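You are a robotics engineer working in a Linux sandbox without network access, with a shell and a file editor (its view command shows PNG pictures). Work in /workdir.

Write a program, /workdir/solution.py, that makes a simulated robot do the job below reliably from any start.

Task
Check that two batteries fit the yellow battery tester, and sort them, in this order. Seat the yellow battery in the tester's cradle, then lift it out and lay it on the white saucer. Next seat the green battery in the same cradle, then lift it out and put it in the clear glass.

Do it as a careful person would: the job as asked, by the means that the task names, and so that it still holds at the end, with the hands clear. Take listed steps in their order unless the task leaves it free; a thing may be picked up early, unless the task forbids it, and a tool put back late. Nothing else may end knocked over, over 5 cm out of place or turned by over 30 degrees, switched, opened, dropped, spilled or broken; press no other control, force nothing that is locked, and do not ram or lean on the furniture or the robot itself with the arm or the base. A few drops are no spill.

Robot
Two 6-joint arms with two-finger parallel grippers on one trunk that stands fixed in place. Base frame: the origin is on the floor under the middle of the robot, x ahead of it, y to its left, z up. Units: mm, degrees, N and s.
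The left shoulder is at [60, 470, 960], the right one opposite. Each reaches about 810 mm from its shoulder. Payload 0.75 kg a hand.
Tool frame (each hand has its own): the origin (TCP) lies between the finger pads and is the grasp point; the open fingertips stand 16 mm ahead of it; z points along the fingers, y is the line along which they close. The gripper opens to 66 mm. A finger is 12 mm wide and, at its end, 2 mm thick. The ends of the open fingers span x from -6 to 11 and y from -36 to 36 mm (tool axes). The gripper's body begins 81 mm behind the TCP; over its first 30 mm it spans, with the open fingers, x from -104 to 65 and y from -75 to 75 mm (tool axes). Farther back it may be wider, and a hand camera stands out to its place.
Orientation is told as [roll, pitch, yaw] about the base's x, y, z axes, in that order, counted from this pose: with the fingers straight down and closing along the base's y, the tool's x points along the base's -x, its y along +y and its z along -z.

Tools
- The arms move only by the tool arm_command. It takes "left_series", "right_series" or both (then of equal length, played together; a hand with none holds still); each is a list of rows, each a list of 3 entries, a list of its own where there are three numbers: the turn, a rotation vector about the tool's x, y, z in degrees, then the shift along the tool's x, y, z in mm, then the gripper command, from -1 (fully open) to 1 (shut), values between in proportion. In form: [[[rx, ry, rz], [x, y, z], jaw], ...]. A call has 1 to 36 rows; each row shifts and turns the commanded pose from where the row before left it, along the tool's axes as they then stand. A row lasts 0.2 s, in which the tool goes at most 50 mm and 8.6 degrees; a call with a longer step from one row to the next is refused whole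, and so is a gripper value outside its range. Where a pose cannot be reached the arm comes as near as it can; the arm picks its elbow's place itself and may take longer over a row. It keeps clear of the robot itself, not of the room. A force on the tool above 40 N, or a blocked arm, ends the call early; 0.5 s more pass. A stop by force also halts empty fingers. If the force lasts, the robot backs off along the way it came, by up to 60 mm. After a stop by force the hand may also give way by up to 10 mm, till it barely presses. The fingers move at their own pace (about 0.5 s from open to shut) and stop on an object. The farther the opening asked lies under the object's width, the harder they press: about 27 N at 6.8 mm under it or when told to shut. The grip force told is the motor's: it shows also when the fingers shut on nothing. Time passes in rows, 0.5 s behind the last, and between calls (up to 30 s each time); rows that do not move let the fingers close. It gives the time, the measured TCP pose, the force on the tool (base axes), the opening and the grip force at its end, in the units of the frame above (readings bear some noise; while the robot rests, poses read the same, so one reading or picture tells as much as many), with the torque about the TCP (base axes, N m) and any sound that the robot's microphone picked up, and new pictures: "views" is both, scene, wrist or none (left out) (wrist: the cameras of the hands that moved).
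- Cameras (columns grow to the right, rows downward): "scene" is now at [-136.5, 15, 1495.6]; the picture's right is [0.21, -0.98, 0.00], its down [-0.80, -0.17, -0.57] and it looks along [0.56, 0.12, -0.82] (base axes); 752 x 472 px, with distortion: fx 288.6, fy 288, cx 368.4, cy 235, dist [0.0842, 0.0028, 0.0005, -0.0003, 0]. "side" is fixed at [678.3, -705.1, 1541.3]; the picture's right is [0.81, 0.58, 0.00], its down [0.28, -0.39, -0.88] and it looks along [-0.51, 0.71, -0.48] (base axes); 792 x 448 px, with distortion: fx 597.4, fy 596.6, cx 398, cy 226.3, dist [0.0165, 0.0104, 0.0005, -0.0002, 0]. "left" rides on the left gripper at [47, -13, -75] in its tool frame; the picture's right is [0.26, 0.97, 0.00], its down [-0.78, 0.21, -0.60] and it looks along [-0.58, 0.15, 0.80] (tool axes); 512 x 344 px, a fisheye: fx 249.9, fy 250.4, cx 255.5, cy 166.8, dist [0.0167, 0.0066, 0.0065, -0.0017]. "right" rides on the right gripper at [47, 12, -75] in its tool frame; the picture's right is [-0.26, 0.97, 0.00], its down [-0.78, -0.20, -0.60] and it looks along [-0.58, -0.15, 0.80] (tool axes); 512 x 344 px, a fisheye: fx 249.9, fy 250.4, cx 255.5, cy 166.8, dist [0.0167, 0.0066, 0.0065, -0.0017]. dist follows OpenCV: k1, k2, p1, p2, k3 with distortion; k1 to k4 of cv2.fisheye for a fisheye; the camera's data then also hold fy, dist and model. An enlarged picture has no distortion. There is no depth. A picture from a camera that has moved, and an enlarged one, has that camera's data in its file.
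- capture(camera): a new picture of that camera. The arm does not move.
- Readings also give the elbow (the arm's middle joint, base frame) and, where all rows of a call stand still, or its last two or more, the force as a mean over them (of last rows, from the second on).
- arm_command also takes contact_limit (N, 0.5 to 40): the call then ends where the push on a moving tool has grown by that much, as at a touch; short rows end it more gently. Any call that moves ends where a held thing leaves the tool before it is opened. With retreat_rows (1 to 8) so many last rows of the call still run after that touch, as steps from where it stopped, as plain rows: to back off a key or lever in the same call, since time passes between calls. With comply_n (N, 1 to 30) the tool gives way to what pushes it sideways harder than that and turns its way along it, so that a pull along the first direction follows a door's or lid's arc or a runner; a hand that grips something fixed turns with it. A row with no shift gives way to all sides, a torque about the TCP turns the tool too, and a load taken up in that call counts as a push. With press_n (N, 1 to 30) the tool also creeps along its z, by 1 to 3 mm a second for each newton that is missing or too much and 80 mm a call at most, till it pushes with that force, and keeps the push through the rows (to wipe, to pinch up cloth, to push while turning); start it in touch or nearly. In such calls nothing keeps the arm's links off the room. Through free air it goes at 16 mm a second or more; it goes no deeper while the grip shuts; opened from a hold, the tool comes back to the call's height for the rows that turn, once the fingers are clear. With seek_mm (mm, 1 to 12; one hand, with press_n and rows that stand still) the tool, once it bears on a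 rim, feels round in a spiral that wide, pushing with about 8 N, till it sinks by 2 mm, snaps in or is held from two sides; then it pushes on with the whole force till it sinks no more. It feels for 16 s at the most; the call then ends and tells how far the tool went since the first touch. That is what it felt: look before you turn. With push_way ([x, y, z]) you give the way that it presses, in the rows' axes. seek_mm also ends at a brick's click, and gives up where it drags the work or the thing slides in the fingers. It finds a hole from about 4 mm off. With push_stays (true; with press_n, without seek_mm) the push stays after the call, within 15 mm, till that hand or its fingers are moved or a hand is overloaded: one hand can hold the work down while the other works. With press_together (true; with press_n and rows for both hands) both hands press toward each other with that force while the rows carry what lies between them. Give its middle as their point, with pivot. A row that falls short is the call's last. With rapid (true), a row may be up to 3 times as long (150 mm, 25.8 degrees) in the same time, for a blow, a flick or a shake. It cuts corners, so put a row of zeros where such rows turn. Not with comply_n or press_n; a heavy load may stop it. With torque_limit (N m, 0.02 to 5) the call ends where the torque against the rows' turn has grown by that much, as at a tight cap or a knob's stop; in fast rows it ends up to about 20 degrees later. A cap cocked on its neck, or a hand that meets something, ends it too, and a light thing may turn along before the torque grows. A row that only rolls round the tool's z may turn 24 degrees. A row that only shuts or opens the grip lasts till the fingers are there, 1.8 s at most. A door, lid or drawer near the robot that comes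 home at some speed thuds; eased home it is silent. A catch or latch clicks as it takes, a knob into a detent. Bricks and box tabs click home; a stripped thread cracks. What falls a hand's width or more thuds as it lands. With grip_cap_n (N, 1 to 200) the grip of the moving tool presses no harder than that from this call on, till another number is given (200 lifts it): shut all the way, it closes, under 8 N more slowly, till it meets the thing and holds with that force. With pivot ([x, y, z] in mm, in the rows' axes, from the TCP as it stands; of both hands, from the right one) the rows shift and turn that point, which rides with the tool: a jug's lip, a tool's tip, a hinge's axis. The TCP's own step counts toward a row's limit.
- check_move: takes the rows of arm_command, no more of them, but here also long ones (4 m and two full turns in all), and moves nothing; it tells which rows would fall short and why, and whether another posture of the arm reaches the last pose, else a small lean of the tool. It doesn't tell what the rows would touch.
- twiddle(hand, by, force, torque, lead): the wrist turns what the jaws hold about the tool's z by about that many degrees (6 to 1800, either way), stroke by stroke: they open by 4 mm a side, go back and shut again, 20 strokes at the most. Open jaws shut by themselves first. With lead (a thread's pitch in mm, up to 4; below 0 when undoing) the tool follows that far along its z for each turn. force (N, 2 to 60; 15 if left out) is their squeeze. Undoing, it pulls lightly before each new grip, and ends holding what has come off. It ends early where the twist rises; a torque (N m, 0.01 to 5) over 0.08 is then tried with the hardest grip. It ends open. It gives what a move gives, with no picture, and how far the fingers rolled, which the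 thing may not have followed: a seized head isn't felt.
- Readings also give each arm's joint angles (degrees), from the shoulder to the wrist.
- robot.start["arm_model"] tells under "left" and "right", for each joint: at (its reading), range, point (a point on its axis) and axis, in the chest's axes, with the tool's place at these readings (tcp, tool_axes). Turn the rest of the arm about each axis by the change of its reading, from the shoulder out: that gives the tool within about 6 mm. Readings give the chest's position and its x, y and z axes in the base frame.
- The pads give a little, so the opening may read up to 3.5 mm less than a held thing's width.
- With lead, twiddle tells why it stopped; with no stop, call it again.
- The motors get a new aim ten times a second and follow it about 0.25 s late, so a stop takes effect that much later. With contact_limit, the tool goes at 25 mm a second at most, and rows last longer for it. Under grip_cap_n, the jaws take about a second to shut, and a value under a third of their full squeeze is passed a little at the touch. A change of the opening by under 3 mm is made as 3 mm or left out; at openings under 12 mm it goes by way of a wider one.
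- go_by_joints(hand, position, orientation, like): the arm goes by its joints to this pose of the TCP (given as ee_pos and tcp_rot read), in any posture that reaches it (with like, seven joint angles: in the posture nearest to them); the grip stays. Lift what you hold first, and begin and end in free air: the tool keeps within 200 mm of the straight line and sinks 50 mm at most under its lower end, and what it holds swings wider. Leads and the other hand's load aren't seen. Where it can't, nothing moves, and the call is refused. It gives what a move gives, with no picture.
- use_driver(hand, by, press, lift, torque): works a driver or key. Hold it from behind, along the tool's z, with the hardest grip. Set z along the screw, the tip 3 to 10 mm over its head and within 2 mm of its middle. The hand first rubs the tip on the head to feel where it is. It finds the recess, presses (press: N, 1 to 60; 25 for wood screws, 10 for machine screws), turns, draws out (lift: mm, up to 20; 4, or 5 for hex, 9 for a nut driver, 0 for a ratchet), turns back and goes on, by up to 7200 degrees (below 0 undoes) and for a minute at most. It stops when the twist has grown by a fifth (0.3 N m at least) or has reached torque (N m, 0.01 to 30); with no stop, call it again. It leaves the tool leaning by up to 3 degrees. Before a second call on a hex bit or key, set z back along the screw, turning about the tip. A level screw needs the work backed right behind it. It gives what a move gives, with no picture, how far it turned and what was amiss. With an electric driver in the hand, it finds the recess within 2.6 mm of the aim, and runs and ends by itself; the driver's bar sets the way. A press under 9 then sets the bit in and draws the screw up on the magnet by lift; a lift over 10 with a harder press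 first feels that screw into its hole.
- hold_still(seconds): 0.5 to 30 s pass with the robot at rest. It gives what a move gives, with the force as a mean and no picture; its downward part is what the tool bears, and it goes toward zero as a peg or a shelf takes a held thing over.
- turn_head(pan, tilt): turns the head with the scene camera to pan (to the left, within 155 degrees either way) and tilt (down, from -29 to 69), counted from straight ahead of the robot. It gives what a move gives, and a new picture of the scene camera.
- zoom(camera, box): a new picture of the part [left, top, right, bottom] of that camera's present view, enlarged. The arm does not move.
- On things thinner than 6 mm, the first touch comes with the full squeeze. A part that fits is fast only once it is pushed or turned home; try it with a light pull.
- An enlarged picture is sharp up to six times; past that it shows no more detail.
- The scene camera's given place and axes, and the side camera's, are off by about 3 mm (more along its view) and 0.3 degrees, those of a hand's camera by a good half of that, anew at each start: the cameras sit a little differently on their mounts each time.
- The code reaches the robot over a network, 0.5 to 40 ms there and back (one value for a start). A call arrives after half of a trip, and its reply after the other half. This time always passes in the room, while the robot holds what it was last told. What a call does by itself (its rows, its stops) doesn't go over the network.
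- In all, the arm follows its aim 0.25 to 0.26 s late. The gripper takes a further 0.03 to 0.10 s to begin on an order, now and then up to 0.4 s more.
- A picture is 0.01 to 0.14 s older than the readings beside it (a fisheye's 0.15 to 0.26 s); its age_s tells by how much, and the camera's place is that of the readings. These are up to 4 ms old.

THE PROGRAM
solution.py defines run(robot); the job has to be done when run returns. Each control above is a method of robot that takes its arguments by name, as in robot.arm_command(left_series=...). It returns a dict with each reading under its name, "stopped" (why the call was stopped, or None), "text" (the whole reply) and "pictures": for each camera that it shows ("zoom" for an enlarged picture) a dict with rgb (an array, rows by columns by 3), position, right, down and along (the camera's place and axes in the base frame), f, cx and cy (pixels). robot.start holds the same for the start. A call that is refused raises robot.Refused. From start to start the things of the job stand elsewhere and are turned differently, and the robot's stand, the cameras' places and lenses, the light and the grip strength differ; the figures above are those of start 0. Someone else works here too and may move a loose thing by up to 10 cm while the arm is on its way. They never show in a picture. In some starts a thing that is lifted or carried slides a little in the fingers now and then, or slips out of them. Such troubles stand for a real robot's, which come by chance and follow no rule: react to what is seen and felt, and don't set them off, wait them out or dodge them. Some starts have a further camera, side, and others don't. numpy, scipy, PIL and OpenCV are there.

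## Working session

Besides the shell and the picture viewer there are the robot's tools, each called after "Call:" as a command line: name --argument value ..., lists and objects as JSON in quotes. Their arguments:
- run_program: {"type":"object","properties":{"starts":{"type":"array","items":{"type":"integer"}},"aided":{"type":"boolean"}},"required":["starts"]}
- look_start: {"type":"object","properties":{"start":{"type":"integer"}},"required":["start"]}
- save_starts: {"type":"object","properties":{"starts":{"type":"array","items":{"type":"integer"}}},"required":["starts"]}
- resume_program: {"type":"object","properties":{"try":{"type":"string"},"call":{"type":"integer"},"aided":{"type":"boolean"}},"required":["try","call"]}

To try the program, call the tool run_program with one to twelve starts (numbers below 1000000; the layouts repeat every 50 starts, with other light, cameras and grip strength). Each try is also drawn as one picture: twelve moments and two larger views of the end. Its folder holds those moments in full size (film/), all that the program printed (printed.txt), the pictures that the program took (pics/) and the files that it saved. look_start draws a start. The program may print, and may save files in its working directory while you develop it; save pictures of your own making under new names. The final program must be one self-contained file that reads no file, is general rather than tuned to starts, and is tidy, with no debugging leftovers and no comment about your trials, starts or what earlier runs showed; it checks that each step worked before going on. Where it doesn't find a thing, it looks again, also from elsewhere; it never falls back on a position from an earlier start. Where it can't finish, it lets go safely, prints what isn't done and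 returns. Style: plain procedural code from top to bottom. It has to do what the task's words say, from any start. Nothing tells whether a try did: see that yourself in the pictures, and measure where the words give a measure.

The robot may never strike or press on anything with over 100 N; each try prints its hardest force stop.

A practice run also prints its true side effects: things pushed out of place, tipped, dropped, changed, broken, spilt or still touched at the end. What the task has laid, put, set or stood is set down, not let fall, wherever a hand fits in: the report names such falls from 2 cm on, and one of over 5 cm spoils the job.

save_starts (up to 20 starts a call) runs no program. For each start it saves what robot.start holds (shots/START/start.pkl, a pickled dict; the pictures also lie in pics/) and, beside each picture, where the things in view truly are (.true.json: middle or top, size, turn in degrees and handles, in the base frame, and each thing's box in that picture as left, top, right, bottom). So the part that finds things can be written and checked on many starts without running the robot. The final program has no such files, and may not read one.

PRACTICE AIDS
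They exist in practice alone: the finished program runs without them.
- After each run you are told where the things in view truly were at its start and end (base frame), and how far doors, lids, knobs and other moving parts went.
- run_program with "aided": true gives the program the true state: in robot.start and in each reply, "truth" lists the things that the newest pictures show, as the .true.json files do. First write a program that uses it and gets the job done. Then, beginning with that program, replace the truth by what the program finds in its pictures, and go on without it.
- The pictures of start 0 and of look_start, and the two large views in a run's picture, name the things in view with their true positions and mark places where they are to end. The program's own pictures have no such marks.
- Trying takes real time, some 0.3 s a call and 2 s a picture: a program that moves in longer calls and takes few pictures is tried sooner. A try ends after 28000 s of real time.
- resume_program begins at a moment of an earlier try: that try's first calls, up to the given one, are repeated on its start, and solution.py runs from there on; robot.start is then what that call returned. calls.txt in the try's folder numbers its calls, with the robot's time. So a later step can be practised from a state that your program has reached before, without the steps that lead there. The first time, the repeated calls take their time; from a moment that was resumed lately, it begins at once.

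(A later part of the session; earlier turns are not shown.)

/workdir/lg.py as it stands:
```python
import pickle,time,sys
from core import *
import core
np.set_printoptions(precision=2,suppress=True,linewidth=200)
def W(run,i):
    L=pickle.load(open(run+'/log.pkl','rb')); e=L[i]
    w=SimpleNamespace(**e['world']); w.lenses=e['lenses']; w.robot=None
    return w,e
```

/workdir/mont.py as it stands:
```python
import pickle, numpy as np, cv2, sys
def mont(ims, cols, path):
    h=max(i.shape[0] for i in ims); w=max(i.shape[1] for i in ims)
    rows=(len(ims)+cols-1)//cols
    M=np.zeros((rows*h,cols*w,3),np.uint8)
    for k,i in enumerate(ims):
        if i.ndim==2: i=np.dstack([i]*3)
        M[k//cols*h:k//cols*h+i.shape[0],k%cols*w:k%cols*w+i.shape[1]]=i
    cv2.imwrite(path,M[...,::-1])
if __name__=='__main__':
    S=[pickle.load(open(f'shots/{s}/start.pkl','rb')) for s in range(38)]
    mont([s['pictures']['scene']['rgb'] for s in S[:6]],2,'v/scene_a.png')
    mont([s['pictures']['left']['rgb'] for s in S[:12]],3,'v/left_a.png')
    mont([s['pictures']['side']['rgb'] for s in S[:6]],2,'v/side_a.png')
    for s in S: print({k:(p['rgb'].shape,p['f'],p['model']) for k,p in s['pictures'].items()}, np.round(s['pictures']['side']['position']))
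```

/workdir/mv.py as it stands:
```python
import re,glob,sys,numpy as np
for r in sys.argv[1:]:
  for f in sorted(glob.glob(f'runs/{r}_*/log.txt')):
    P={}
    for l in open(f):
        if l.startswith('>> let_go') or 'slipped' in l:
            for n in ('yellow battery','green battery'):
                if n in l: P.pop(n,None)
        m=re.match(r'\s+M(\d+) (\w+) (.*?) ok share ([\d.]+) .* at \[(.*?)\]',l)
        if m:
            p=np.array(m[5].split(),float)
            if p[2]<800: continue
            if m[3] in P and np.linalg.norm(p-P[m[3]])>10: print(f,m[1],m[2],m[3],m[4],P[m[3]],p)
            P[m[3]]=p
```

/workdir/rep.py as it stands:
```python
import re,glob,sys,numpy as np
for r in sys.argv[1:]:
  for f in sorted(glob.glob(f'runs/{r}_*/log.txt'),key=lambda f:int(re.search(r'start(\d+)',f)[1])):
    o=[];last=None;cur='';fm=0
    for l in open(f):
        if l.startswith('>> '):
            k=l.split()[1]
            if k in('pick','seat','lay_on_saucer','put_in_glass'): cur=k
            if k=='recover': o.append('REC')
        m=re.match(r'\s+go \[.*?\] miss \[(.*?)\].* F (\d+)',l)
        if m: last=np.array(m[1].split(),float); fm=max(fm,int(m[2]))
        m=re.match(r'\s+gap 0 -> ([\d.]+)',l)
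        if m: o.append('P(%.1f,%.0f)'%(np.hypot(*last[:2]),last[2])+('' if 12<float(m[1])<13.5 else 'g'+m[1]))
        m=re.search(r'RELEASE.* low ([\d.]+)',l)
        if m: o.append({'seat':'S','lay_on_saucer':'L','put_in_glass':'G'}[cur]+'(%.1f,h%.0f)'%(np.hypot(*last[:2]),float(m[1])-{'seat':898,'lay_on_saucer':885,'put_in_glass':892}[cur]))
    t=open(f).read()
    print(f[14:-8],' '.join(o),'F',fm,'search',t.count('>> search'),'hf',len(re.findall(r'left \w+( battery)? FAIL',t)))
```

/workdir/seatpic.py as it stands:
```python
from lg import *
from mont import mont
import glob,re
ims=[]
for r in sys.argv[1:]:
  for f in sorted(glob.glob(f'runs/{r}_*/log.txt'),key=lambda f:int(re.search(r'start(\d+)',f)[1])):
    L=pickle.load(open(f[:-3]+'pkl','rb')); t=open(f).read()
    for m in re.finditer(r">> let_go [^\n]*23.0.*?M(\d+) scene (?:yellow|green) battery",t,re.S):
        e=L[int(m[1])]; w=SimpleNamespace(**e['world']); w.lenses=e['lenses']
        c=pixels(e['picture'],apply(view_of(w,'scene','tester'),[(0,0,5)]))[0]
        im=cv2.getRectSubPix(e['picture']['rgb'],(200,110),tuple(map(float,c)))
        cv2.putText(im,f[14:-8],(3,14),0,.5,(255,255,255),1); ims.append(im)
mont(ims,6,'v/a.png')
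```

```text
truly, at the end (base frame, mm): rechargeable battery middle [415.0, -72.0, 892.0], turned -150.0 degrees; battery tester cradle top [352.0, 200.0, 898.0], turned 0.0 degrees; saucer middle [422.0, -83.0, 889.0], turned 168.0 degrees; rechargeable battery middle [423.0, 320.0, 898.0], turned -42.0 degrees; water glass middle [422.0, 319.0, 926.0], turned 133.0 degrees; encoder enter key middle [404.0, 493.0, 917.0], slid to -0.0 (shut 0.0, open 2.0); encoder nine key middle [427.0, 493.0, 917.0], slid to -0.0 (shut 0.0, open 2.0); encoder zero key middle [404.0, 518.0, 917.0], slid to -0.0 (shut 0.0, open 2.0); encoder six key middle [450.0, 493.0, 917.0], slid to -0.0 (shut 0.0, open 2.0); battery test button middle [392.0, 200.0, 900.0], slid to -0.0 (shut 0.0, open 2.0); encoder eight key middle [427.0, 518.0, 917.0], slid to -0.0 (shut 0.0, open 2.0); encoder clear key middle [404.0, 543.0, 917.0], slid to -0.0 (shut 0.0, open 2.0); encoder three key middle [473.0, 493.0, 917.0], slid to -0.0 (shut 0.0, open 2.0); battery tester middle [390.0, 200.0, 893.0], turned -90.0 degrees; returned key card middle [278.0, 510.0, 880.0], turned -98.0 degrees; encoder five key middle [450.0, 518.0, 917.0], slid to -0.0 (shut 0.0, open 2.0)
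truly, parts that move: battery test button slides from 0 (shut) to 2 (open) mm: -0 at the start, -0 to -0 on the way, -0 at the end; encoder enter key slides from 0 (shut) to 2 (open) mm: -0 at the start, -0 to -0 on the way, -0 at the end; encoder nine key slides from 0 (shut) to 2 (open) mm: -0 at the start, -0 to -0 on the way, -0 at the end; encoder zero key slides from 0 (shut) to 2 (open) mm: -0 at the start, -0 to -0 on the way, -0 at the end; encoder six key slides from 0 (shut) to 2 (open) mm: -0 at the start, -0 to -0 on the way, -0 at the end; encoder eight key slides from 0 (shut) to 2 (open) mm: -0 at the start, -0 to -0 on the way, -0 at the end; encoder three key slides from 0 (shut) to 2 (open) mm: -0 at the start, -0 to -0 on the way, -0 at the end; encoder clear key slides from 0 (shut) to 2 (open) mm: -0 at the start, -0 to -0 on the way, -0 at the end
Done

start 818: the program ran to its end; ended at 159 s after 121 calls; force stops 0; side effects: none; picture: runs/016_start818/film.png
truly, at the start (base frame, mm): rechargeable battery middle [304.0, 193.0, 887.0], turned -14.0 degrees; battery tester cradle top [402.0, 150.0, 898.0], turned 0.0 degrees; saucer middle [439.0, -77.0, 889.0], turned -126.0 degrees; rechargeable battery middle [270.0, 270.0, 887.0], turned -72.0 degrees; water glass middle [444.0, 317.0, 926.0], turned -175.0 degrees; returned key card middle [328.0, 460.0, 880.0], turned -98.0 degrees; encoder enter key middle [454.0, 443.0, 917.0], slid to -0.0 (shut 0.0, open 2.0); battery test button middle [442.0, 150.0, 900.0], slid to -0.0 (shut 0.0, open 2.0); encoder nine key middle [477.0, 443.0, 917.0], slid to -0.0 (shut 0.0, open 2.0); encoder zero key middle [454.0, 468.0, 917.0], slid to -0.0 (shut 0.0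, open 2.0); battery tester middle [440.0, 150.0, 893.0], turned -90.0 degrees; encoder eight key middle [477.0, 468.0, 917.0], slid to -0.0 (shut 0.0, open 2.0); encoder six key middle [500.0, 443.0, 917.0], slid to -0.0 (shut 0.0, open 2.0); encoder clear key middle [454.0, 493.0, 917.0], slid to -0.0 (shut 0.0, open 2.0); encoder five key middle [500.0, 468.0, 917.0], slid to -0.0 (shut 0.0, open 2.0); encoder seven key middle [477.0, 493.0, 917.0], slid to -0.0 (shut 0.0, open 2.0)
truly, at the end (base frame, mm): rechargeable battery middle [434.0, -76.0, 892.0], turned 39.0 degrees; battery tester cradle top [402.0, 152.0, 898.0], turned 0.0 degrees; saucer middle [439.0, -77.0, 889.0], turned -126.0 degrees; rechargeable battery middle [445.0, 317.0, 906.0], turned -47.0 degrees; water glass middle [444.0, 317.0, 926.0], turned -174.0 degrees; returned key card middle [328.0, 460.0, 880.0], turned -98.0 degrees; encoder enter key middle [454.0, 443.0, 917.0], slid to -0.0 (shut 0.0, open 2.0); encoder zero key middle [454.0, 468.0, 917.0], slid to -0.0 (shut 0.0, open 2.0); encoder nine key middle [477.0, 443.0, 917.0], slid to -0.0 (shut 0.0, open 2.0); encoder clear key middle [454.0, 493.0, 917.0], slid to -0.0 (shut 0.0, open 2.0); encoder eight key middle [477.0, 468.0, 917.0], slid to -0.0 (shut 0.0, open 2.0); encoder six key middle [500.0, 443.0, 917.0], slid to -0.0 (shut 0.0, open 2.0); encoder seven key middle [477.0, 493.0, 917.0], slid to -0.0 (shut 0.0, open 2.0); encoder five key middle [500.0, 468.0, 917.0], slid to -0.0 (shut 0.0, open 2.0); encoder three key middle [523.0, 443.0, 917.0], slid to -0.0 (shut 0.0, open 2.0); encoder four key middle [500.0, 493.0, 917.0], slid to -0.0 (shut 0.0, open 2.0)
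truly, parts that move: encoder enter key slides from 0 (shut) to 2 (open) mm: -0 at the start, -0 to -0 on the way, -0 at the end; battery test button slides from 0 (shut) to 2 (open) mm: -0 at the start, -0 to -0 on the way, -0 at the end; encoder nine key slides from 0 (shut) to 2 (open) mm: -0 at the start, -0 to -0 on the way, -0 at the end; encoder zero key slides from 0 (shut) to 2 (open) mm: -0 at the start, -0 to -0 on the way, -0 at the end; encoder eight key slides from 0 (shut) to 2 (open) mm: -0 at the start, -0 to -0 on the way, -0 at the end; encoder six key slides from 0 (shut) to 2 (open) mm: -0 at the start, -0 to -0 on the way, -0 at the end; encoder clear key slides from 0 (shut) to 2 (open) mm: -0 at the start, -0 to -0 on the way, -0 at the end; encoder five key slides from 0 (shut) to 2 (open) mm: -0 at the start, -0 to -0 on the way, -0 at the end
Done

start 919: the program ran to its end; ended at 162 s after 132 calls; force stops 0; side effects: none; picture: runs/016_start919/film.png
truly, at the start (base frame, mm): rechargeable battery middle [289.0, 102.0, 887.0], turned -9.0 degrees; battery tester cradle top [402.0, 200.0, 898.0], turned 0.0 degrees; saucer middle [427.0, -55.0, 889.0], turned 113.0 degrees; rechargeable battery middle [300.0, 270.0, 887.0], turned -60.0 degrees; water glass middle [480.0, 384.0, 926.0], turned 111.0 degrees; encoder enter key middle [454.0, 493.0, 917.0], slid to -0.0 (shut 0.0, open 2.0); returned key card middle [328.0, 510.0, 880.0], turned -98.0 degrees; encoder nine key middle [477.0, 493.0, 917.0], slid to -0.0 (shut 0.0, open 2.0); encoder zero key middle [454.0, 518.0, 917.0], slid to -0.0 (shut 0.0, open 2.0); battery test button middle [442.0, 200.0, 900.0], slid to -0.0 (shut 0.0, open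 2.0); battery tester middle [440.0, 200.0, 893.0], turned -90.0 degrees; encoder eight key middle [477.0, 518.0, 917.0], slid to -0.0 (shut 0.0, open 2.0); encoder six key middle [500.0, 493.0, 917.0], slid to -0.0 (shut 0.0, open 2.0); encoder clear key middle [454.0, 543.0, 917.0], slid to -0.0 (shut 0.0, open 2.0); encoder five key middle [500.0, 518.0, 917.0], slid to -0.0 (shut 0.0, open 2.0); encoder seven key middle [477.0, 543.0, 917.0], slid to -0.0 (shut 0.0, open 2.0)
truly, at the end (base frame, mm): rechargeable battery middle [420.0, -47.0, 892.0], turned 30.0 degrees; battery tester cradle top [404.0, 200.0, 898.0], turned 0.0 degrees; saucer middle [427.0, -55.0, 889.0], turned 113.0 degrees; rechargeable battery middle [479.0, 384.0, 899.0], turned -44.0 degrees; water glass middle [480.0, 384.0, 926.0], turned 112.0 degrees; encoder enter key middle [454.0, 493.0, 917.0], slid to -0.0 (shut 0.0, open 2.0); returned key card middle [328.0, 510.0, 880.0], turned -98.0 degrees; battery test button middle [444.0, 200.0, 900.0], slid to -0.0 (shut 0.0, open 2.0); encoder nine key middle [477.0, 493.0, 917.0], slid to -0.0 (shut 0.0, open 2.0); encoder zero key middle [454.0, 518.0, 917.0], slid to -0.0 (shut 0.0, open 2.0); battery tester middle [442.0, 200.0, 893.0], turned -90.0 degrees; encoder eight key middle [477.0, 518.0, 917.0], slid to -0.0 (shut 0.0, open 2.0); encoder six key middle [500.0, 493.0, 917.0], slid to -0.0 (shut 0.0, open 2.0); encoder clear key middle [454.0, 543.0, 917.0], slid to -0.0 (shut 0.0, open 2.0); encoder five key middle [500.0, 518.0, 917.0], slid to -0.0 (shut 0.0, open 2.0); encoder seven key middle [477.0, 543.0, 917.0], slid to -0.0 (shut 0.0, open 2.0)
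truly, parts that move: encoder enter key slides from 0 (shut) to 2 (open) mm: -0 at the start, -0 to -0 on the way, -0 at the end; encoder nine key slides from 0 (shut) to 2 (open) mm: -0 at the start, -0 to -0 on the way, -0 at the end; encoder zero key slides from 0 (shut) to 2 (open) mm: -0 at the start, -0 to -0 on the way, -0 at the end; battery test button slides from 0 (shut) to 2 (open) mm: -0 at the start, -0 to -0 on the way, -0 at the end; encoder eight key slides from 0 (shut) to 2 (open) mm: -0 at the start, -0 to -0 on the way, -0 at the end; encoder six key slides from 0 (shut) to 2 (open) mm: -0 at the start, -0 to -0 on the way, -0 at the end; encoder clear key slides from 0 (shut) to 2 (open) mm: -0 at the start, -0 to -0 on the way, -0 at the end; encoder five key slides from 0 (shut) to 2 (open) mm: -0 at the start, -0 to -0 on the way, -0 at the end
Trying again: the yellow battery was not where it had been seen
Done

start 1020: the program ran to its end; ended at 147 s after 115 calls; force stops 0; side effects: none; picture: runs/016_start1020/film.png
truly, at the start (base frame, mm): rechargeable battery middle [302.0, 124.0, 887.0], turned 69.0 degrees; battery tester cradle top [352.0, 200.0, 898.0], turned 0.0 degrees; saucer middle [400.0, -78.0, 889.0], turned 10.0 degrees; rechargeable battery middle [270.0, 335.0, 887.0], turned 157.0 degrees; water glass middle [385.0, 352.0, 926.0], turned -120.0 degrees; battery test button middle [392.0, 200.0, 900.0], slid to -0.0 (shut 0.0, open 2.0); battery tester middle [390.0, 200.0, 893.0], turned -90.0 degrees; encoder enter key middle [404.0, 493.0, 917.0], slid to -0.0 (shut 0.0, open 2.0); returned key card middle [278.0, 510.0, 880.0], turned -98.0 degrees; encoder nine key middle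 [427.0, 493.0, 917.0], slid to -0.0 (shut 0.0, open 2.0); encoder zero key middle [404.0, 518.0, 917.0], slid to -0.0 (shut 0.0, open 2.0); encoder six key middle [450.0, 493.0, 917.0], slid to -0.0 (shut 0.0, open 2.0); encoder eight key middle [427.0, 518.0, 917.0], slid to -0.0 (shut 0.0, open 2.0); encoder clear key middle [404.0, 543.0, 917.0], slid to -0.0 (shut 0.0, open 2.0); encoder five key middle [450.0, 518.0, 917.0], slid to -0.0 (shut 0.0, open 2.0); encoder three key middle [473.0, 493.0, 917.0], slid to -0.0 (shut 0.0, open 2.0)
truly, at the end (base frame, mm): rechargeable battery middle [399.0, -79.0, 892.0], turned 31.0 degrees; battery tester cradle top [354.0, 200.0, 898.0], turned 0.0 degrees; saucer middle [400.0, -78.0, 889.0], turned 11.0 degrees; rechargeable battery middle [384.0, 351.0, 901.0], turned 128.0 degrees; water glass middle [385.0, 352.0, 926.0], turned -121.0 degrees; encoder enter key middle [404.0, 493.0, 917.0], slid to -0.0 (shut 0.0, open 2.0); encoder nine key middle [427.0, 493.0, 917.0], slid to -0.0 (shut 0.0, open 2.0); encoder zero key middle [404.0, 518.0, 917.0], slid to -0.0 (shut 0.0, open 2.0); battery test button middle [394.0, 200.0, 900.0], slid to -0.0 (shut 0.0, open 2.0); encoder six key middle [450.0, 493.0, 917.0], slid to -0.0 (shut 0.0, open 2.0); encoder eight key middle [427.0, 518.0, 917.0], slid to -0.0 (shut 0.0, open 2.0); battery tester middle [392.0, 200.0, 893.0], turned -90.0 degrees; returned key card middle [278.0, 510.0, 880.0], turned -98.0 degrees; encoder clear key middle [404.0, 543.0, 917.0], slid to -0.0 (shut 0.0, open 2.0); encoder three key middle [473.0, 493.0, 917.0], slid to -0.0 (shut 0.0, open 2.0); encoder five key middle [450.0, 518.0, 917.0], slid to -0.0 (shut 0.0, open 2.0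)
truly, parts that move: battery test button slides from 0 (shut) to 2 (open) mm: -0 at the start, -0 to -0 on the way, -0 at the end; encoder enter key slides from 0 (shut) to 2 (open) mm: -0 at the start, -0 to -0 on the way, -0 at the end; encoder nine key slides from 0 (shut) to 2 (open) mm: -0 at the start, -0 to -0 on the way, -0 at the end; encoder zero key slides from 0 (shut) to 2 (open) mm: -0 at the start, -0 to -0 on the way, -0 at the end; encoder six key slides from 0 (shut) to 2 (open) mm: -0 at the start, -0 to -0 on the way, -0 at the end; encoder eight key slides from 0 (shut) to 2 (open) mm: -0 at the start, -0 to -0 on the way, -0 at the end; encoder clear key slides from 0 (shut) to 2 (open) mm: -0 at the start, -0 to -0 on the way, -0 at the end; encoder five key slides from 0 (shut) to 2 (open) mm: -0 at the start, -0 to -0 on the way, -0 at the end
Done

start 1122: the program ran to its end; ended at 191 s after 154 calls; force stops 0; side effects: none; picture: runs/016_start1122/film.png
truly, at the start (base frame, mm): rechargeable battery middle [298.0, 43.0, 887.0], turned -76.0 degrees; battery tester cradle top [352.0, 150.0, 898.0], turned 0.0 degrees; saucer middle [277.0, -146.0, 889.0], turned -4.0 degrees; rechargeable battery middle [282.0, 365.0, 887.0], turned -72.0 degrees; water glass middle [344.0, 275.0, 926.0], turned 115.0 degrees; encoder enter key middle [404.0, 443.0, 917.0], slid to -0.0 (shut 0.0, open 2.0); encoder nine key middle [427.0, 443.0, 917.0], slid to -0.0 (shut 0.0, open 2.0); encoder zero key middle [404.0, 468.0, 917.0], slid to -0.0 (shut 0.0, open 2.0); returned key card middle [278.0, 460.0, 880.0], turned -98.0 degrees; encoder eight key middle [427.0, 468.0, 917.0], slid to -0.0 (shut 0.0, open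 2.0); encoder six key middle [450.0, 443.0, 917.0], slid to -0.0 (shut 0.0, open 2.0); battery test button middle [392.0, 150.0, 900.0], slid to -0.0 (shut 0.0, open 2.0); encoder clear key middle [404.0, 493.0, 917.0], slid to -0.0 (shut 0.0, open 2.0); battery tester middle [390.0, 150.0, 893.0], turned -90.0 degrees; encoder five key middle [450.0, 468.0, 917.0], slid to -0.0 (shut 0.0, open 2.0); encoder seven key middle [427.0, 493.0, 917.0], slid to -0.0 (shut 0.0, open 2.0)
truly, at the end (base frame, mm): rechargeable battery middle [273.0, -136.0, 892.0], turned -160.0 degrees; battery tester cradle top [347.0, 150.0, 898.0], turned 0.0 degrees; saucer middle [277.0, -146.0, 889.0], turned -4.0 degrees; rechargeable battery middle [269.0, 9.0, 887.0], turned -52.0 degrees; water glass middle [344.0, 275.0, 926.0], turned 115.0 degrees; encoder enter key middle [404.0, 443.0, 917.0], slid to -0.0 (shut 0.0, open 2.0); encoder nine key middle [427.0, 443.0, 917.0], slid to -0.0 (shut 0.0, open 2.0); encoder zero key middle [404.0, 468.0, 917.0], slid to -0.0 (shut 0.0, open 2.0); encoder eight key middle [427.0, 468.0, 917.0], slid to -0.0 (shut 0.0, open 2.0); encoder six key middle [450.0, 443.0, 917.0], slid to -0.0 (shut 0.0, open 2.0); encoder clear key middle [404.0, 493.0, 917.0], slid to -0.0 (shut 0.0, open 2.0); returned key card middle [278.0, 460.0, 880.0], turned -98.0 degrees; encoder five key middle [450.0, 468.0, 917.0], slid to -0.0 (shut 0.0, open 2.0); encoder seven key middle [427.0, 493.0, 917.0], slid to -0.0 (shut 0.0, open 2.0); encoder three key middle [473.0, 443.0, 917.0], slid to -0.0 (shut 0.0, open 2.0); encoder four key middle [450.0, 493.0, 917.0], slid to -0.0 (shut 0.0, open 2.0)
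truly, parts that move: encoder enter key slides from 0 (shut) to 2 (open) mm: -0 at the start, -0 to -0 on the way, -0 at the end; encoder nine key slides from 0 (shut) to 2 (open) mm: -0 at the start, -0 to -0 on the way, -0 at the end; encoder zero key slides from 0 (shut) to 2 (open) mm: -0 at the start, -0 to -0 on the way, -0 at the end; encoder eight key slides from 0 (shut) to 2 (open) mm: -0 at the start, -0 to -0 on the way, -0 at the end; encoder six key slides from 0 (shut) to 2 (open) mm: -0 at the start, -0 to -0 on the way, -0 at the end; battery test button slides from 0 (shut) to 2 (open) mm: -0 at the start, -0 to -0 on the way, -0 at the end; encoder clear key slides from 0 (shut) to 2 (open) mm: -0 at the start, -0 to -0 on the way, -0 at the end; encoder five key slides from 0 (shut) to 2 (open) mm: -0 at the start, -0 to -0 on the way, -0 at the end
Trying again: out of reach
Trying again: out of reach
Trying again: out of reach
Trying again: out of reach
Trying again: out of reach
Trying again: out of reach
Trying again: out of reach
Trying again: out of reach
Trying again: out of reach
Trying again: out of reach
Trying again: out of reach
Trying again: out of reach
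Trying again: out of reach
Not done: taking the green battery to the glass.

start 1230: the program ran to its end; ended at 155 s after 126 calls; force stops 0; side effects: none; picture: runs/016_start1230/film.png
truly, at the start (base frame, mm): rechargeable battery middle [313.0, -41.0, 887.0], turned 110.0 degrees; battery tester cradle top [402.0, 150.0, 898.0], turned 0.0 degrees; saucer middle [489.0, -44.0, 889.0], turned 95.0 degrees; rechargeable battery middle [325.0, 237.0, 887.0], turned -135.0 degrees; water glass middle [418.0, 306.0, 926.0], turned -142.0 degrees; battery test button middle [442.0, 150.0, 900.0], slid to -0.0 (shut 0.0, open 2.0); battery tester middle [440.0, 150.0, 893.0], turned -90.0 degrees; encoder enter key middle [454.0, 443.0, 917.0], slid to -0.0 (shut 0.0, open 2.0); returned key card middle [328.0, 460.0, 880.0], turned -98.0 degrees; encoder nine key middle [477.0, 443.0, 917.0], slid to -0.0 (shut 0.0, open 2.0); encoder zero key middle [454.0, 468.0, 917.0], slid to -0.0 (shut 0.0, open 2.0); encoder six key middle [500.0, 443.0, 917.0], slid to -0.0 (shut 0.0, open 2.0); encoder eight key middle [477.0, 468.0, 917.0], slid to -0.0 (shut 0.0, open 2.0); encoder clear key middle [454.0, 493.0, 917.0], slid to -0.0 (shut 0.0, open 2.0); encoder three key middle [523.0, 443.0, 917.0], slid to -0.0 (shut 0.0, open 2.0); encoder five key middle [500.0, 468.0, 917.0], slid to -0.0 (shut 0.0, open 2.0)
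truly, at the end (base frame, mm): rechargeable battery middle [487.0, -46.0, 892.0], turned 42.0 degrees; battery tester cradle top [405.0, 150.0, 898.0], turned 0.0 degrees; saucer middle [489.0, -44.0, 889.0], turned 95.0 degrees; rechargeable battery middle [418.0, 305.0, 898.0], turned -64.0 degrees; water glass middle [418.0, 306.0, 926.0], turned -141.0 degrees; encoder enter key middle [454.0, 443.0, 917.0], slid to -0.0 (shut 0.0, open 2.0); returned key card middle [328.0, 460.0, 880.0], turned -98.0 degrees; encoder zero key middle [454.0, 468.0, 917.0], slid to -0.0 (shut 0.0, open 2.0); encoder nine key middle [477.0, 443.0, 917.0], slid to -0.0 (shut 0.0, open 2.0); encoder clear key middle [454.0, 493.0, 917.0], slid to -0.0 (shut 0.0, open 2.0); encoder eight key middle [477.0, 468.0, 917.0], slid to -0.0 (shut 0.0, open 2.0); encoder six key middle [500.0, 443.0, 917.0], slid to -0.0 (shut 0.0, open 2.0); encoder seven key middle [477.0, 493.0, 917.0], slid to -0.0 (shut 0.0, open 2.0); encoder five key middle [500.0, 468.0, 917.0], slid to -0.0 (shut 0.0, open 2.0); encoder three key middle [523.0, 443.0, 917.0], slid to -0.0 (shut 0.0, open 2.0); encoder four key middle [500.0, 493.0, 917.0], slid to -0.0 (shut 0.0, open 2.0)
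truly, parts that move: battery test button slides from 0 (shut) to 2 (open) mm: -0 at the start, -0 to -0 on the way, -0 at the end; encoder enter key slides from 0 (shut) to 2 (open) mm: -0 at the start, -0 to -0 on the way, -0 at the end; encoder nine key slides from 0 (shut) to 2 (open) mm: -0 at the start, -0 to -0 on the way, -0 at the end; encoder zero key slides from 0 (shut) to 2 (open) mm: -0 at the start, -0 to -0 on the way, -0 at the end; encoder six key slides from 0 (shut) to 2 (open) mm: -0 at the start, -0 to -0 on the way, -0 at the end; encoder eight key slides from 0 (shut) to 2 (open) mm: -0 at the start, -0 to -0 on the way, -0 at the end; encoder clear key slides from 0 (shut) to 2 (open) mm: -0 at the start, -0 to -0 on the way, -0 at the end; encoder three key slides from 0 (shut) to 2 (open) mm: -0 at the start, -0 to -0 on the way, -0 at the end
Done
```

```bash
cd /workdir && python rep.py 016; python mv.py 016; python seatpic.py 016
```

```text
111 P(0.3,-1) S(1.1,h6) P(0.3,-3) L(2.0,h1) P(0.2,-2) S(0.7,h2) P(1.1,-3) REC REC REC REC REC REC REC REC REC REC REC REC F 36 search 56 hf 0
212 P(1.0,2) S(0.7,h8) P(1.1,-3) L(0.7,h1) P(2.2,-2) S(2.2,h3) P(0.4,-4) G(1.2,h13) F 27 search 11 hf 0
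313 P(1.4,1) S(0.9,h6) P(1.0,-3) L(1.1,h3) P(1.3,-1) S(0.2,h4) P(0.9,-4) REC REC REC REC REC REC REC G(0.2,h10) F 28 search 17 hf 0
414 P(0.6,-2) S(0.9,h2) P(1.0,-3) L(0.4,h2) P(1.1,-1) S(1.8,h5) P(1.8,-4) G(1.1,h14) F 26 search 10 hf 1
515 P(0.5,-1) S(2.1,h5) P(1.0,-3) L(1.8,h0) P(0.6,-1) S(0.8,h3) P(1.1,-3) G(1.5,h12) F 18 search 12 hf 1
616 P(1.7,2) S(3.0,h9) P(2.7,-3) L(2.6,h0) P(0.3,-1) S(1.8,h5) P(0.7,-3) G(1.1,h13) F 28 search 7 hf 0
717 P(0.4,1) S(1.0,h6) P(0.4,-3) L(0.8,h3) P(0.8,0) S(1.1,h4) P(0.6,-4) G(1.1,h14) F 16 search 8 hf 0
818 P(0.6,1) S(1.7,h6) P(3.2,-3) L(0.5,h3) P(0.6,0) S(2.2,h6) P(1.5,-3) G(1.3,h19) F 33 search 8 hf 0
919 REC P(1.1,2) S(0.5,h8) P(1.6,-3) L(0.5,h4) P(0.8,-0) S(1.7,h4) P(1.4,-4) G(1.4,h10) F 28 search 12 hf 3
1020 P(1.4,1) S(1.5,h7) P(0.8,-3) L(0.2,h1) P(1.0,-1) S(0.7,h4) P(0.5,-4) G(1.1,h14) F 26 search 9 hf 0
1122 P(1.6,-1) S(0.8,h5) P(0.8,-4) L(0.3,h4) P(1.0,1) S(1.6,h2) P(1.6,2) P(0.9,-4) REC REC REC REC REC REC REC REC REC REC REC REC G(0.8,h-10) F 25 search 9 hf 3
1230 P(2.3,2) S(1.1,h7) P(2.2,-4) L(1.0,h3) P(0.4,1) S(0.7,h5) P(1.2,-3) G(0.1,h20) F 31 search 9 hf 0
runs/016_start919/log.txt 19 scene yellow battery 0.83 [287.9 105.1 886.9] [275.9  31.2 886.9]
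```

```bash
cd /workdir && wc -l core.py dev.py && sed -n 1,420p core.py
```

```text
 1135 core.py
   60 dev.py
 1195 total
"""Seat two batteries in the tester in turn, then put the yellow one on the saucer and the green one in the glass.

The head camera finds the things. Their outlines are then fitted in enlarged pictures, and one Kalman filter keeps
their poses together with the errors of the joints and of the cameras' mounts. Lengths are in mm, angles in degrees,
and a pose is a 4 x 4 matrix.
"""
from itertools import product
from types import SimpleNamespace

import cv2
import numpy as np
from numpy.linalg import inv, norm
from scipy.ndimage import map_coordinates
from scipy.spatial.transform import Rotation

HANDS = ("left", "right")
BATTERIES = ("yellow battery", "green battery")
STATES = HANDS + BATTERIES + ("tester", "saucer", "glass", "scene camera", "left camera", "right camera")
JOINTS = [0, 1, 3, 4, 5, 6]
ELBOW = 2

COUNTER = 880.0
SEARCH_AREA = ((160, 620), (-340, 560))
BATTERY_RADIUS, BATTERY_HALF = 6.9, 24.2
GLASS_HEIGHT, GLASS_FLOOR, GLASS_RIM, GLASS_FLOOR_RADIUS, GLASS_WALL = 92.0, 12.0, 33.6, 25.5, 3.6
SAUCER_RADII, SAUCER_HEIGHTS = (0, 36, 48, 70), (5, 5, 15, 18)

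# The tester's parts about the middle of the cradle's floor: middle, half size, rounding, edge directions, yellow or not.
TESTER_PARTS = (
    ((37.9, 0, -9), (60, 45, 9), 4.9, (0, 1), 1),
    ((12, 0, 2.1), (2, 26, 2.1), 1.5, (1,), -1),
    ((-12, 0, 2.1), (2, 26, 2.1), 1.5, (1,), -1),
    ((0, 30.9, 7), (14, 3, 0.1), 0, (0,), -1),
    ((0, -30.9, 7), (14, 3, 0.1), 0, (0,), -1),
    ((40, 0, 1.9), (8, 17, 1.9), 1, (0, 1), -1),
    ((75, 0, 0.2), (12, 32, 0.1), 0, (0, 1), -1),
)
TESTER_BODY = np.array([(x, y, z) for z in (-18, 2.5) for y in (-45, 45) for x in (-22.1, 97.9)])
TESTER_HEIGHT, RAIL_HEIGHT = 18.0, 4.8

# Sections of a finger in the tool frame: z, x from and to, y from and to (counted from half the opening).
FINGER = ((16, -1.3, 8.6, -0.15, 1.5), (-28, -17.5, 17.2, 4.3, 21.3), (-39, -22, 20, 5, 25), (-46, -31, 31, 4, 26),
          (-58, -30, 30, 4, 26))
# Boxes round the rail, the two camera housings and the wrist, in the tool frame.
HAND_BODY = (((-32, -78, -100), (14, 78, -76)), ((-108, -24, -135), (-55, 24, -92)), ((44, -24, -94), (66, 24, -72)),
             ((-40, -28, -200), (22, 28, -100)))
LINK_RADIUS = 20.0
GRIP_POINT = np.array([3.5, 0, 12])
FINGERS_DOWN = np.diag([-1.0, 1, -1, 1])
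APPROACH_GAP, CRADLE_GAP, RELEASE_GAP = 27.0, 23.0, 18.5
EASY_REACH, FULL_REACH = 552.0, 596.0
FRICTION = np.array([0.15, 1.1, 0.35, 0.1, 0.2, 0.15])
LEAST_STEP = np.array([0.05, 0.1, 0.2, 0.1, 0.08, 0.2])
JOINT_DOUBT = np.array([1.2, 1, 1, 2.5, 2, 2.5])
NUDGE = (2, 2, 0, 0, 0, 1.5)
ATTEMPTS = 14


# ---------------------------------------------------------------- geometry

def pose(shift=(0, 0, 0), turn=(0, 0, 0)):
    matrix = np.eye(4)
    matrix[:3, :3] = cv2.Rodrigues(np.radians(np.array(turn, float)))[0]
    matrix[:3, 3] = shift
    return matrix


def twist(matrix):
    """Shift and rotation vector of a pose."""
    return np.r_[matrix[:3, 3], Rotation.from_matrix(matrix[:3, :3]).as_rotvec(degrees=True)]


def apply(matrix, points):
    return np.asarray(points, float) @ matrix[:3, :3].T + matrix[:3, 3]


def unit(vectors):
    return vectors / (norm(vectors, axis=-1, keepdims=True) + 1e-12)


def raised(matrix, height):
    return pose((0, 0, height)) @ matrix


def box_corners(low, high):
    return np.array([(x, y, z) for z in (low[2], high[2]) for y in (low[1], high[1]) for x in (low[0], high[0])], float)


def fill(corners, counts):
    """A grid of points through the solid with these eight corners."""
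    x, y, z = (np.linspace((1, 0), (0, 1), count) for count in counts)
    return np.einsum("ak,bj,ci,kjid->abcd", z, y, x, corners.reshape(2, 2, 2, 3)).reshape(-1, 3)


def finger_solids(gap, sections=FINGER):
    return [np.array([(x, side * (gap / 2 + y), z) for z, *bounds in pair for y in bounds[2:] for x in bounds[:2]])
            for pair in zip(sections, sections[1:]) for side in (1, -1)]


def hand_points(gap):
    fingers = finger_solids(gap)
    return np.vstack([fill(solid, (3, 2, 30)) for solid in fingers[:2]] + [fill(solid, (3, 2, 3)) for solid in fingers[2:]]
                     + [fill(box_corners(*box), (3, 7, 3)) for box in HAND_BODY])


def battery_points():
    angles = np.radians(np.arange(0, 360, 30))
    return np.array([(x, 7 * np.cos(a), 7 * np.sin(a)) for x in (-25, 0, 25) for a in angles])


# ---------------------------------------------------------------- outlines: points and outward normals, seen from an eye

def solid_outline(corners, rounding, directions, eye):
    points, normals = [], []
    for direction, index in product(directions, range(8)):
        if index >> direction & 1:
            continue
        first, last = corners[index], corners[index | 1 << direction]
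        normal = unit(np.cross(last - first, first - eye))
        depths = (corners - first) @ normal
        if depths.max() > 1e-6 and depths.min() < -1e-6:
            continue
        normal = -normal * np.sign(depths.sum())
        inset = 1.3 * unit(last - first)
        edge = np.linspace(first + inset, last - inset, int(norm(last - first) / 2.4))
        points.append(edge + rounding * normal)
        normals.append(np.tile(normal, (len(edge), 1)))
    return np.vstack(points), np.vstack(normals)


def ring_outline(radius, height, thickness, sides, eye):
    angles = np.radians(np.arange(0, 360, 5))
    radial = np.c_[np.cos(angles), np.sin(angles), 0 * angles]
    circle = radius * radial + (0, 0, height)
    normals = unit(np.cross(circle - eye, np.cross((0, 0, 1), radial)))
    return [(circle + side * thickness / 2 * normals, side * normals) for side in sides]


def battery_outline(eye):
    axis = np.array([1.0, 0, 0])
    toward = unit(eye * (0, 1, 1))
    across = np.cross(axis, toward)
    grazing = np.arccos(min(1, BATTERY_RADIUS / norm(eye[1:])))
    pieces = []
    for side in (1, -1):
        normal = np.cos(grazing) * toward + side * np.sin(grazing) * across
        line = np.outer(np.linspace(2 - BATTERY_HALF, BATTERY_HALF - 2, 20), axis)
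        pieces.append((line + BATTERY_RADIUS * normal, np.tile(normal, (20, 1))))
        angles = np.linspace(-1.1, 1.1, 10) + (np.pi if side * eye[0] > BATTERY_HALF else 0)
        radial = np.outer(np.cos(angles), toward) + np.outer(np.sin(angles), across)
        arc = side * BATTERY_HALF * axis + (BATTERY_RADIUS - 0.3) * radial
        normals = unit(np.cross(np.cross(axis, radial), arc - eye))
        pieces.append((arc, normals * np.sign(side * normals[:, :1])))
    return pieces


def outline(name, eye, gap=0):
    if name == "tester":
        pieces = []
        for middle, half, rounding, directions, sign in TESTER_PARTS:
            inner = np.array(half) - rounding
            points, normals = solid_outline(box_corners(middle - inner, middle + inner), rounding, directions, eye)
            pieces.append((points, sign * normals))
    elif name == "glass":
        pieces = ring_outline(GLASS_RIM, GLASS_HEIGHT - 0.8, GLASS_WALL, (1, -1), eye)
    elif name == "saucer":
        pieces = ring_outline(SAUCER_RADII[-1] - 0.7, SAUCER_HEIGHTS[-1] - 1, 2, (1,), eye)
    elif name == "fingers":
        pieces = [solid_outline(solid, 0, (0, 2), eye) for solid in finger_solids(gap, FINGER[:2])]
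        pieces = [(points[points[:, 2] > -20], normals[points[:, 2] > -20]) for points, normals in pieces]
    else:
        pieces = battery_outline(eye)
    return np.vstack([points for points, _ in pieces]), np.vstack([normals for _, normals in pieces])


# ---------------------------------------------------------------- pictures

def told_pose(picture):
    matrix = pose(picture["position"])
    matrix[:3, :3] = Rotation.from_matrix(np.c_[picture["right"], picture["down"], picture["along"]]).as_matrix()
    return matrix


def pixels(picture, points):
    """Where points that are given in the camera's frame show in its picture."""
    flat = points[:, :2] / np.maximum(points[:, 2:], 1)
    radius = norm(flat, axis=1, keepdims=True) + 1e-9
    if picture.get("model") == "fisheye":
        angle = np.arctan(radius)
        flat = flat * angle / radius * np.polyval([*picture["dist"][::-1], 1], angle ** 2)
    elif picture.get("model") == "radial":
        flat = flat * np.polyval([picture["dist"][1], picture["dist"][0], 1], radius ** 2)
    return flat * (picture["f"], picture.get("fy", picture["f"])) + (picture["cx"], picture["cy"])


def sample(image, places, outside=np.nan):
    return map_coordinates(image, [places[..., 1], places[..., 0]], order=1, cval=outside)


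def log_colours(rgb):
    return np.log(cv2.GaussianBlur(rgb.astype(np.float32), (0, 0), 0.7) + 5)


def likeness(rgb, name, scale):
    """How much each pixel looks like the thing: about 1 on it and 0 round it. The scale is in pixels to a millimetre."""
    red, green, blue = cv2.split(log_colours(rgb))
    if name in ("tester", "yellow battery"):
        return np.clip(np.minimum((green - blue - 0.4) / 0.6, (0.75 - red + green) / 0.2), 0, 1.1)
    if name == "green battery":
        return np.clip(np.minimum((green - red + 0.15) / 0.6, (green - blue + 0.05) / 0.2), 0, 1)
    if name == "fingers":
        return np.clip((np.log(130) - red) / 0.8, 0, 1)
    pale = np.clip(1.2 - abs(blue - red + 0.1) / 0.5, 0, 1) * np.clip((red - np.log(45)) / 0.6, 0, 1)
    if name == "saucer":
        return pale
    width = int(7 * scale) | 1
    ridge = cv2.morphologyEx(blue, cv2.MORPH_TOPHAT, np.ones((width, width)))
    return np.clip((ridge - 0.03) / 0.2, 0, 1) * np.minimum(1.5 * pale, 1)


def drawn_outline(picture, view, name, gap):
    """The outline's points, their pixels, their normals in the picture and the pixels to a millimetre."""
    points, normals = outline(name, inv(view)[:3, 3], gap)
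    places = pixels(picture, apply(view, points))
    outward = pixels(picture, apply(view, points + normals)) - places
    return points, places, unit(outward), np.median(norm(outward, axis=1))


def slide_outline(picture, colour, view, name, gap, span):
    """The view, shifted across the line of sight to where the outline matches best."""
    points, places, outward, scale = drawn_outline(picture, view, name, gap)
    steps = np.linspace(-span, span, 2 * int(span) + 1) * scale
    shifts = np.array(list(product(steps, steps)))[:, None]
    contrast = sample(colour, places - 1.7 * scale * outward + shifts) - sample(colour, places + 1.7 * scale * outward + shifts)
    shift = shifts[np.nan_to_num(contrast).sum(axis=1).argmax(), 0]
    middle = apply(view, points.mean(axis=0))
    ways = unit(np.array([np.cross((0, 1, 0), middle), np.cross(middle, (1, 0, 0))]))
    rates = pixels(picture, middle + ways) - pixels(picture, middle[None])
    return pose(np.linalg.solve(rates.T, shift) @ ways) @ view


def find_edges(colour, channels, places, outward, reach):
    """How far out from each place the thing's colour ends, and whether it does."""
    steps = np.arange(-reach - 2, reach + 2.01, 0.5)
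    lines = places[:, None] + steps[:, None] * outward[:, None]
    profile = sample(colour, lines)
    drop = np.nan_to_num(profile[:, :-8] - profile[:, 8:])
    steep = np.nan_to_num(profile[:, 3:-5] - profile[:, 5:-3])
    best = ((drop + steep) * (1 - 0.4 * abs(steps[4:-4]) / reach)).argmax(axis=1)
    rows = np.arange(len(places))
    shades = np.stack([sample(channel, lines, 0) for channel in channels], axis=-1)
    change = np.einsum("ijk,ik->ij", np.diff(shades, axis=1), shades[rows, best + 8] - shades[rows, best])
    between = steps[:-1] + 0.25
    near = abs(between - steps[best + 4][:, None]) < 2.3
    weights = np.maximum(change, 0) * np.maximum(np.nan_to_num(-np.diff(profile)), 0) ** 2 * near + 1e-9
    return weights @ between / weights.sum(axis=1), drop[rows, best] > 0.22


def fit_outline(picture, colour, expected, spread, name, gap, least_shown):
    """Fit the thing's pose near the expected view: its change, the covariance left and the share of edges that agree."""
    span = np.clip(4 * np.sqrt(np.linalg.eigvalsh(spread[:3, :3])[-1]), 4, 25)
    change = np.r_[twist(inv(expected) @ slide_outline(picture, colour, expected, name, gap, span)), 0]
    channels = cv2.split(cv2.GaussianBlur(picture["rgb"].astype(np.float32), (0, 0), 0.6))
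    # The seventh unknown is how far blur puts all edges out of place.
    prior = np.diag([0.0] * 6 + [4.0])
    prior[:6, :6] = inv(spread)
    for reach in (3, 2, 1.2, 0.8, 0.8):
        points, places, outward, scale = drawn_outline(picture, expected @ pose(change[:3], change[3:6]), name, gap)
        reach = max(2.5, round(reach * scale))
        offsets, found = find_edges(colour, channels, places, outward, reach)
        for _ in range(3):
            trials = change + np.vstack([np.zeros(7), 0.01 * np.eye(7)])
            misses = np.array([((pixels(picture, apply(expected @ pose(trial[:3], trial[3:6]), points)) - places)
                                * outward).sum(axis=1) + trial[6] - offsets for trial in trials])
            slopes = 100 * (misses[1:] - misses[0])
            weights = found / (1 + (5 * misses[0] / reach) ** 2)
            information = slopes * weights @ slopes.T + prior
            change = change - np.linalg.solve(information, slopes @ (weights * misses[0]) + prior @ change)
    agree = found & (abs(misses[0]) < max(1.2, 0.45 * scale))
    shown = np.isfinite(sample(colour, places + 2 * outward) + sample(colour, places - 2 * outward))
    return change[:6], inv(information)[:6, :6], agree.sum() / max(shown.sum(), least_shown * len(points))


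# ---------------------------------------------------------------- the arms' kinematics

def chain(model, joints):
    """The tool's pose in the chest's frame, and a point on each joint's axis with its direction."""
    moved, points, axes = np.eye(4), [], []
    for index, angle in zip(JOINTS, joints):
        axis, point = unit(np.array(model["axis"][index])), np.array(model["point"][index])
        points.append(apply(moved, point))
        axes.append(moved[:3, :3] @ axis)
        turn = pose(turn=axis * (angle - model["at"][index]))
        turn[:3, 3] = point - turn[:3, :3] @ point
        moved = moved @ turn
    return moved, np.array(points), np.array(axes)


def forward(arm, joints):
    return arm.chest @ chain(arm.model, joints)[0] @ arm.tool


def stretch(arm, target):
    """The way from the shoulder to the wrist."""
    return apply(target, arm.wrist) - arm.shoulder


def inverse(arm, target, guess, stiff=False):
    """The joint angles near the guess for a tool pose, or for the nearest pose within reach.

    With a stiff elbow the tool leans a little instead, which is more exact: the elbow moves in jerks.
    """
    way = stretch(arm, target)
    joints, target = np.array(guess, float), inv(arm.chest) @ pose(unit(way) * min(0, FULL_REACH - norm(way))) @ target
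    lever = 20 if stiff else 200
    for _ in range(40):
        moved, points, axes = chain(arm.model, joints)
        tool = moved @ arm.tool
        error = np.r_[target[:3, 3] - tool[:3, 3], lever * np.radians(twist(target @ inv(tool))[3:])]
        slopes = np.c_[np.cross(axes, tool[:3, 3] - points), lever * axes]
        slopes[ELBOW] *= not stiff
        step = np.degrees(np.linalg.solve(slopes @ slopes.T + 4 * np.eye(6), slopes @ error))
        joints += step / max(1, abs(step).max() / 25)
        joints[ELBOW] = max(joints[ELBOW], 18)
        if abs(step).max() < 0.05:
            break
    return joints


def posture(arm, target):
    """The true joint angles for a tool pose, with the elbow up and the forearm untwisted."""
    moved, points, axes = chain(arm.model, (0, 20, 70, 0, 80, 0))
    outward = target[:3, 3] - apply(arm.chest, points[1])
    waist = np.degrees(np.arctan2(outward[1], outward[0])) * np.sign(axes[0, 2])
    joints = np.array([waist, 20, 70, 0, 80, 0])
    turn = inv(forward(arm, joints)) @ target
    joints[5] = np.degrees(np.arctan2(turn[1, 0], turn[0, 0])) * np.sign(axes[5] @ (moved @ arm.tool)[:3, 2])
    joints = inverse(arm, target, joints)
    joints[5] = (joints[5] + 180) % 360 - 180
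    return joints


def read_pose(reply, hand):
    matrix = pose(reply[hand + "_ee_pos"])
    matrix[:3, :3] = Rotation.from_euler("xyz", reply[hand + "_tcp_rot"], degrees=True).as_matrix()
    return matrix @ FINGERS_DOWN


# ---------------------------------------------------------------- what is known of the arms, the cameras and the things

def slot(name):
    return slice(6 * STATES.index(name), 6 * STATES.index(name) + 6)


def doubt(world, name, deviations):
    world.covariance[slot(name), slot(name)] += np.diag(np.square(deviations))


def assume(world, name, frame, deviations):
    world.frames[name] = frame
    world.covariance[slot(name), :] = world.covariance[:, slot(name)] = 0
    doubt(world, name, deviations)


def new_world(robot):
    start = robot.start
    world = SimpleNamespace(robot=robot, arms={}, frames={}, holder={}, tested=set(), just_seen=set(), bare_tester=None,
                            lenses=dict(start["pictures"]), covariance=np.zeros((6 * len(STATES), 6 * len(STATES))))
    for hand in HANDS:
        model = start["arm_model"][hand]
        arm = SimpleNamespace(model=model, chest=pose(start["chest position"]), tool=pose(model["tcp"]),
                              errors=np.zeros(6), sag=np.zeros(6),
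                              gap=start[hand + "_finger_gap"], asked_gap=start[hand + "_finger_gap"])
        arm.tool[:3, :3] = Rotation.from_matrix(np.array(model["tool_axes"]).T).as_matrix()
        arm.shoulder = apply(arm.chest, model["point"][1])
        arm.wrist = apply(inv(arm.tool), model["point"][5])
        arm.joints = inverse(arm, read_pose(start, hand), np.array(start[hand + "_joint angles"])[JOINTS])
        arm.aim = arm.joints.copy()
        world.arms[hand] = arm
        doubt(world, hand, JOINT_DOUBT)
        mount = inv(read_pose(start, hand)) @ told_pose(start["pictures"][hand])
        assume(world, hand + " camera", mount, (2, 2, 3, 0.2, 0.2, 0.2))
    return world


def tool_pose(world, hand, change=0):
    arm = world.arms[hand]
    return forward(arm, arm.joints + arm.errors + change)


def frame_of(world, name, change):
    return world.frames[name] @ pose(*change[slot(name)].reshape(2, 3))


def camera_pose(world, camera, change):
    mount = told_pose(world.lenses[camera]) if camera == "scene" else tool_pose(world, camera, change[slot(camera)])
    return mount @ frame_of(world, camera + " camera", change)


def view_of(world, camera, name, change=np.zeros(6 * len(STATES))):
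    """The thing's pose in the camera's frame, if the estimate were changed by so much."""
    if name == "fingers":
        return inv(frame_of(world, camera + " camera", change))
    if name in world.holder:
        return inv(frame_of(world, camera + " camera", change)) @ frame_of(world, name, change)
    view = inv(camera_pose(world, camera, change))
    return view if name == "room" else view @ frame_of(world, name, change)


def silhouette(picture, solids):
    """The pixels that these convex solids cover; their corners are given in the camera's frame."""
    mask = np.zeros(picture["rgb"].shape[:2], np.uint8)
    for solid in solids:
        if solid[:, 2].min() > 1:
            cv2.fillConvexPoly(mask, cv2.convexHull(np.round(pixels(picture, solid)).astype(np.int32)), 1)
    return cv2.dilate(mask, np.ones((5, 5))) > 0


def hidden_pixels(world, picture, camera, name):
    """Where the arms or a held battery cover the thing."""
```

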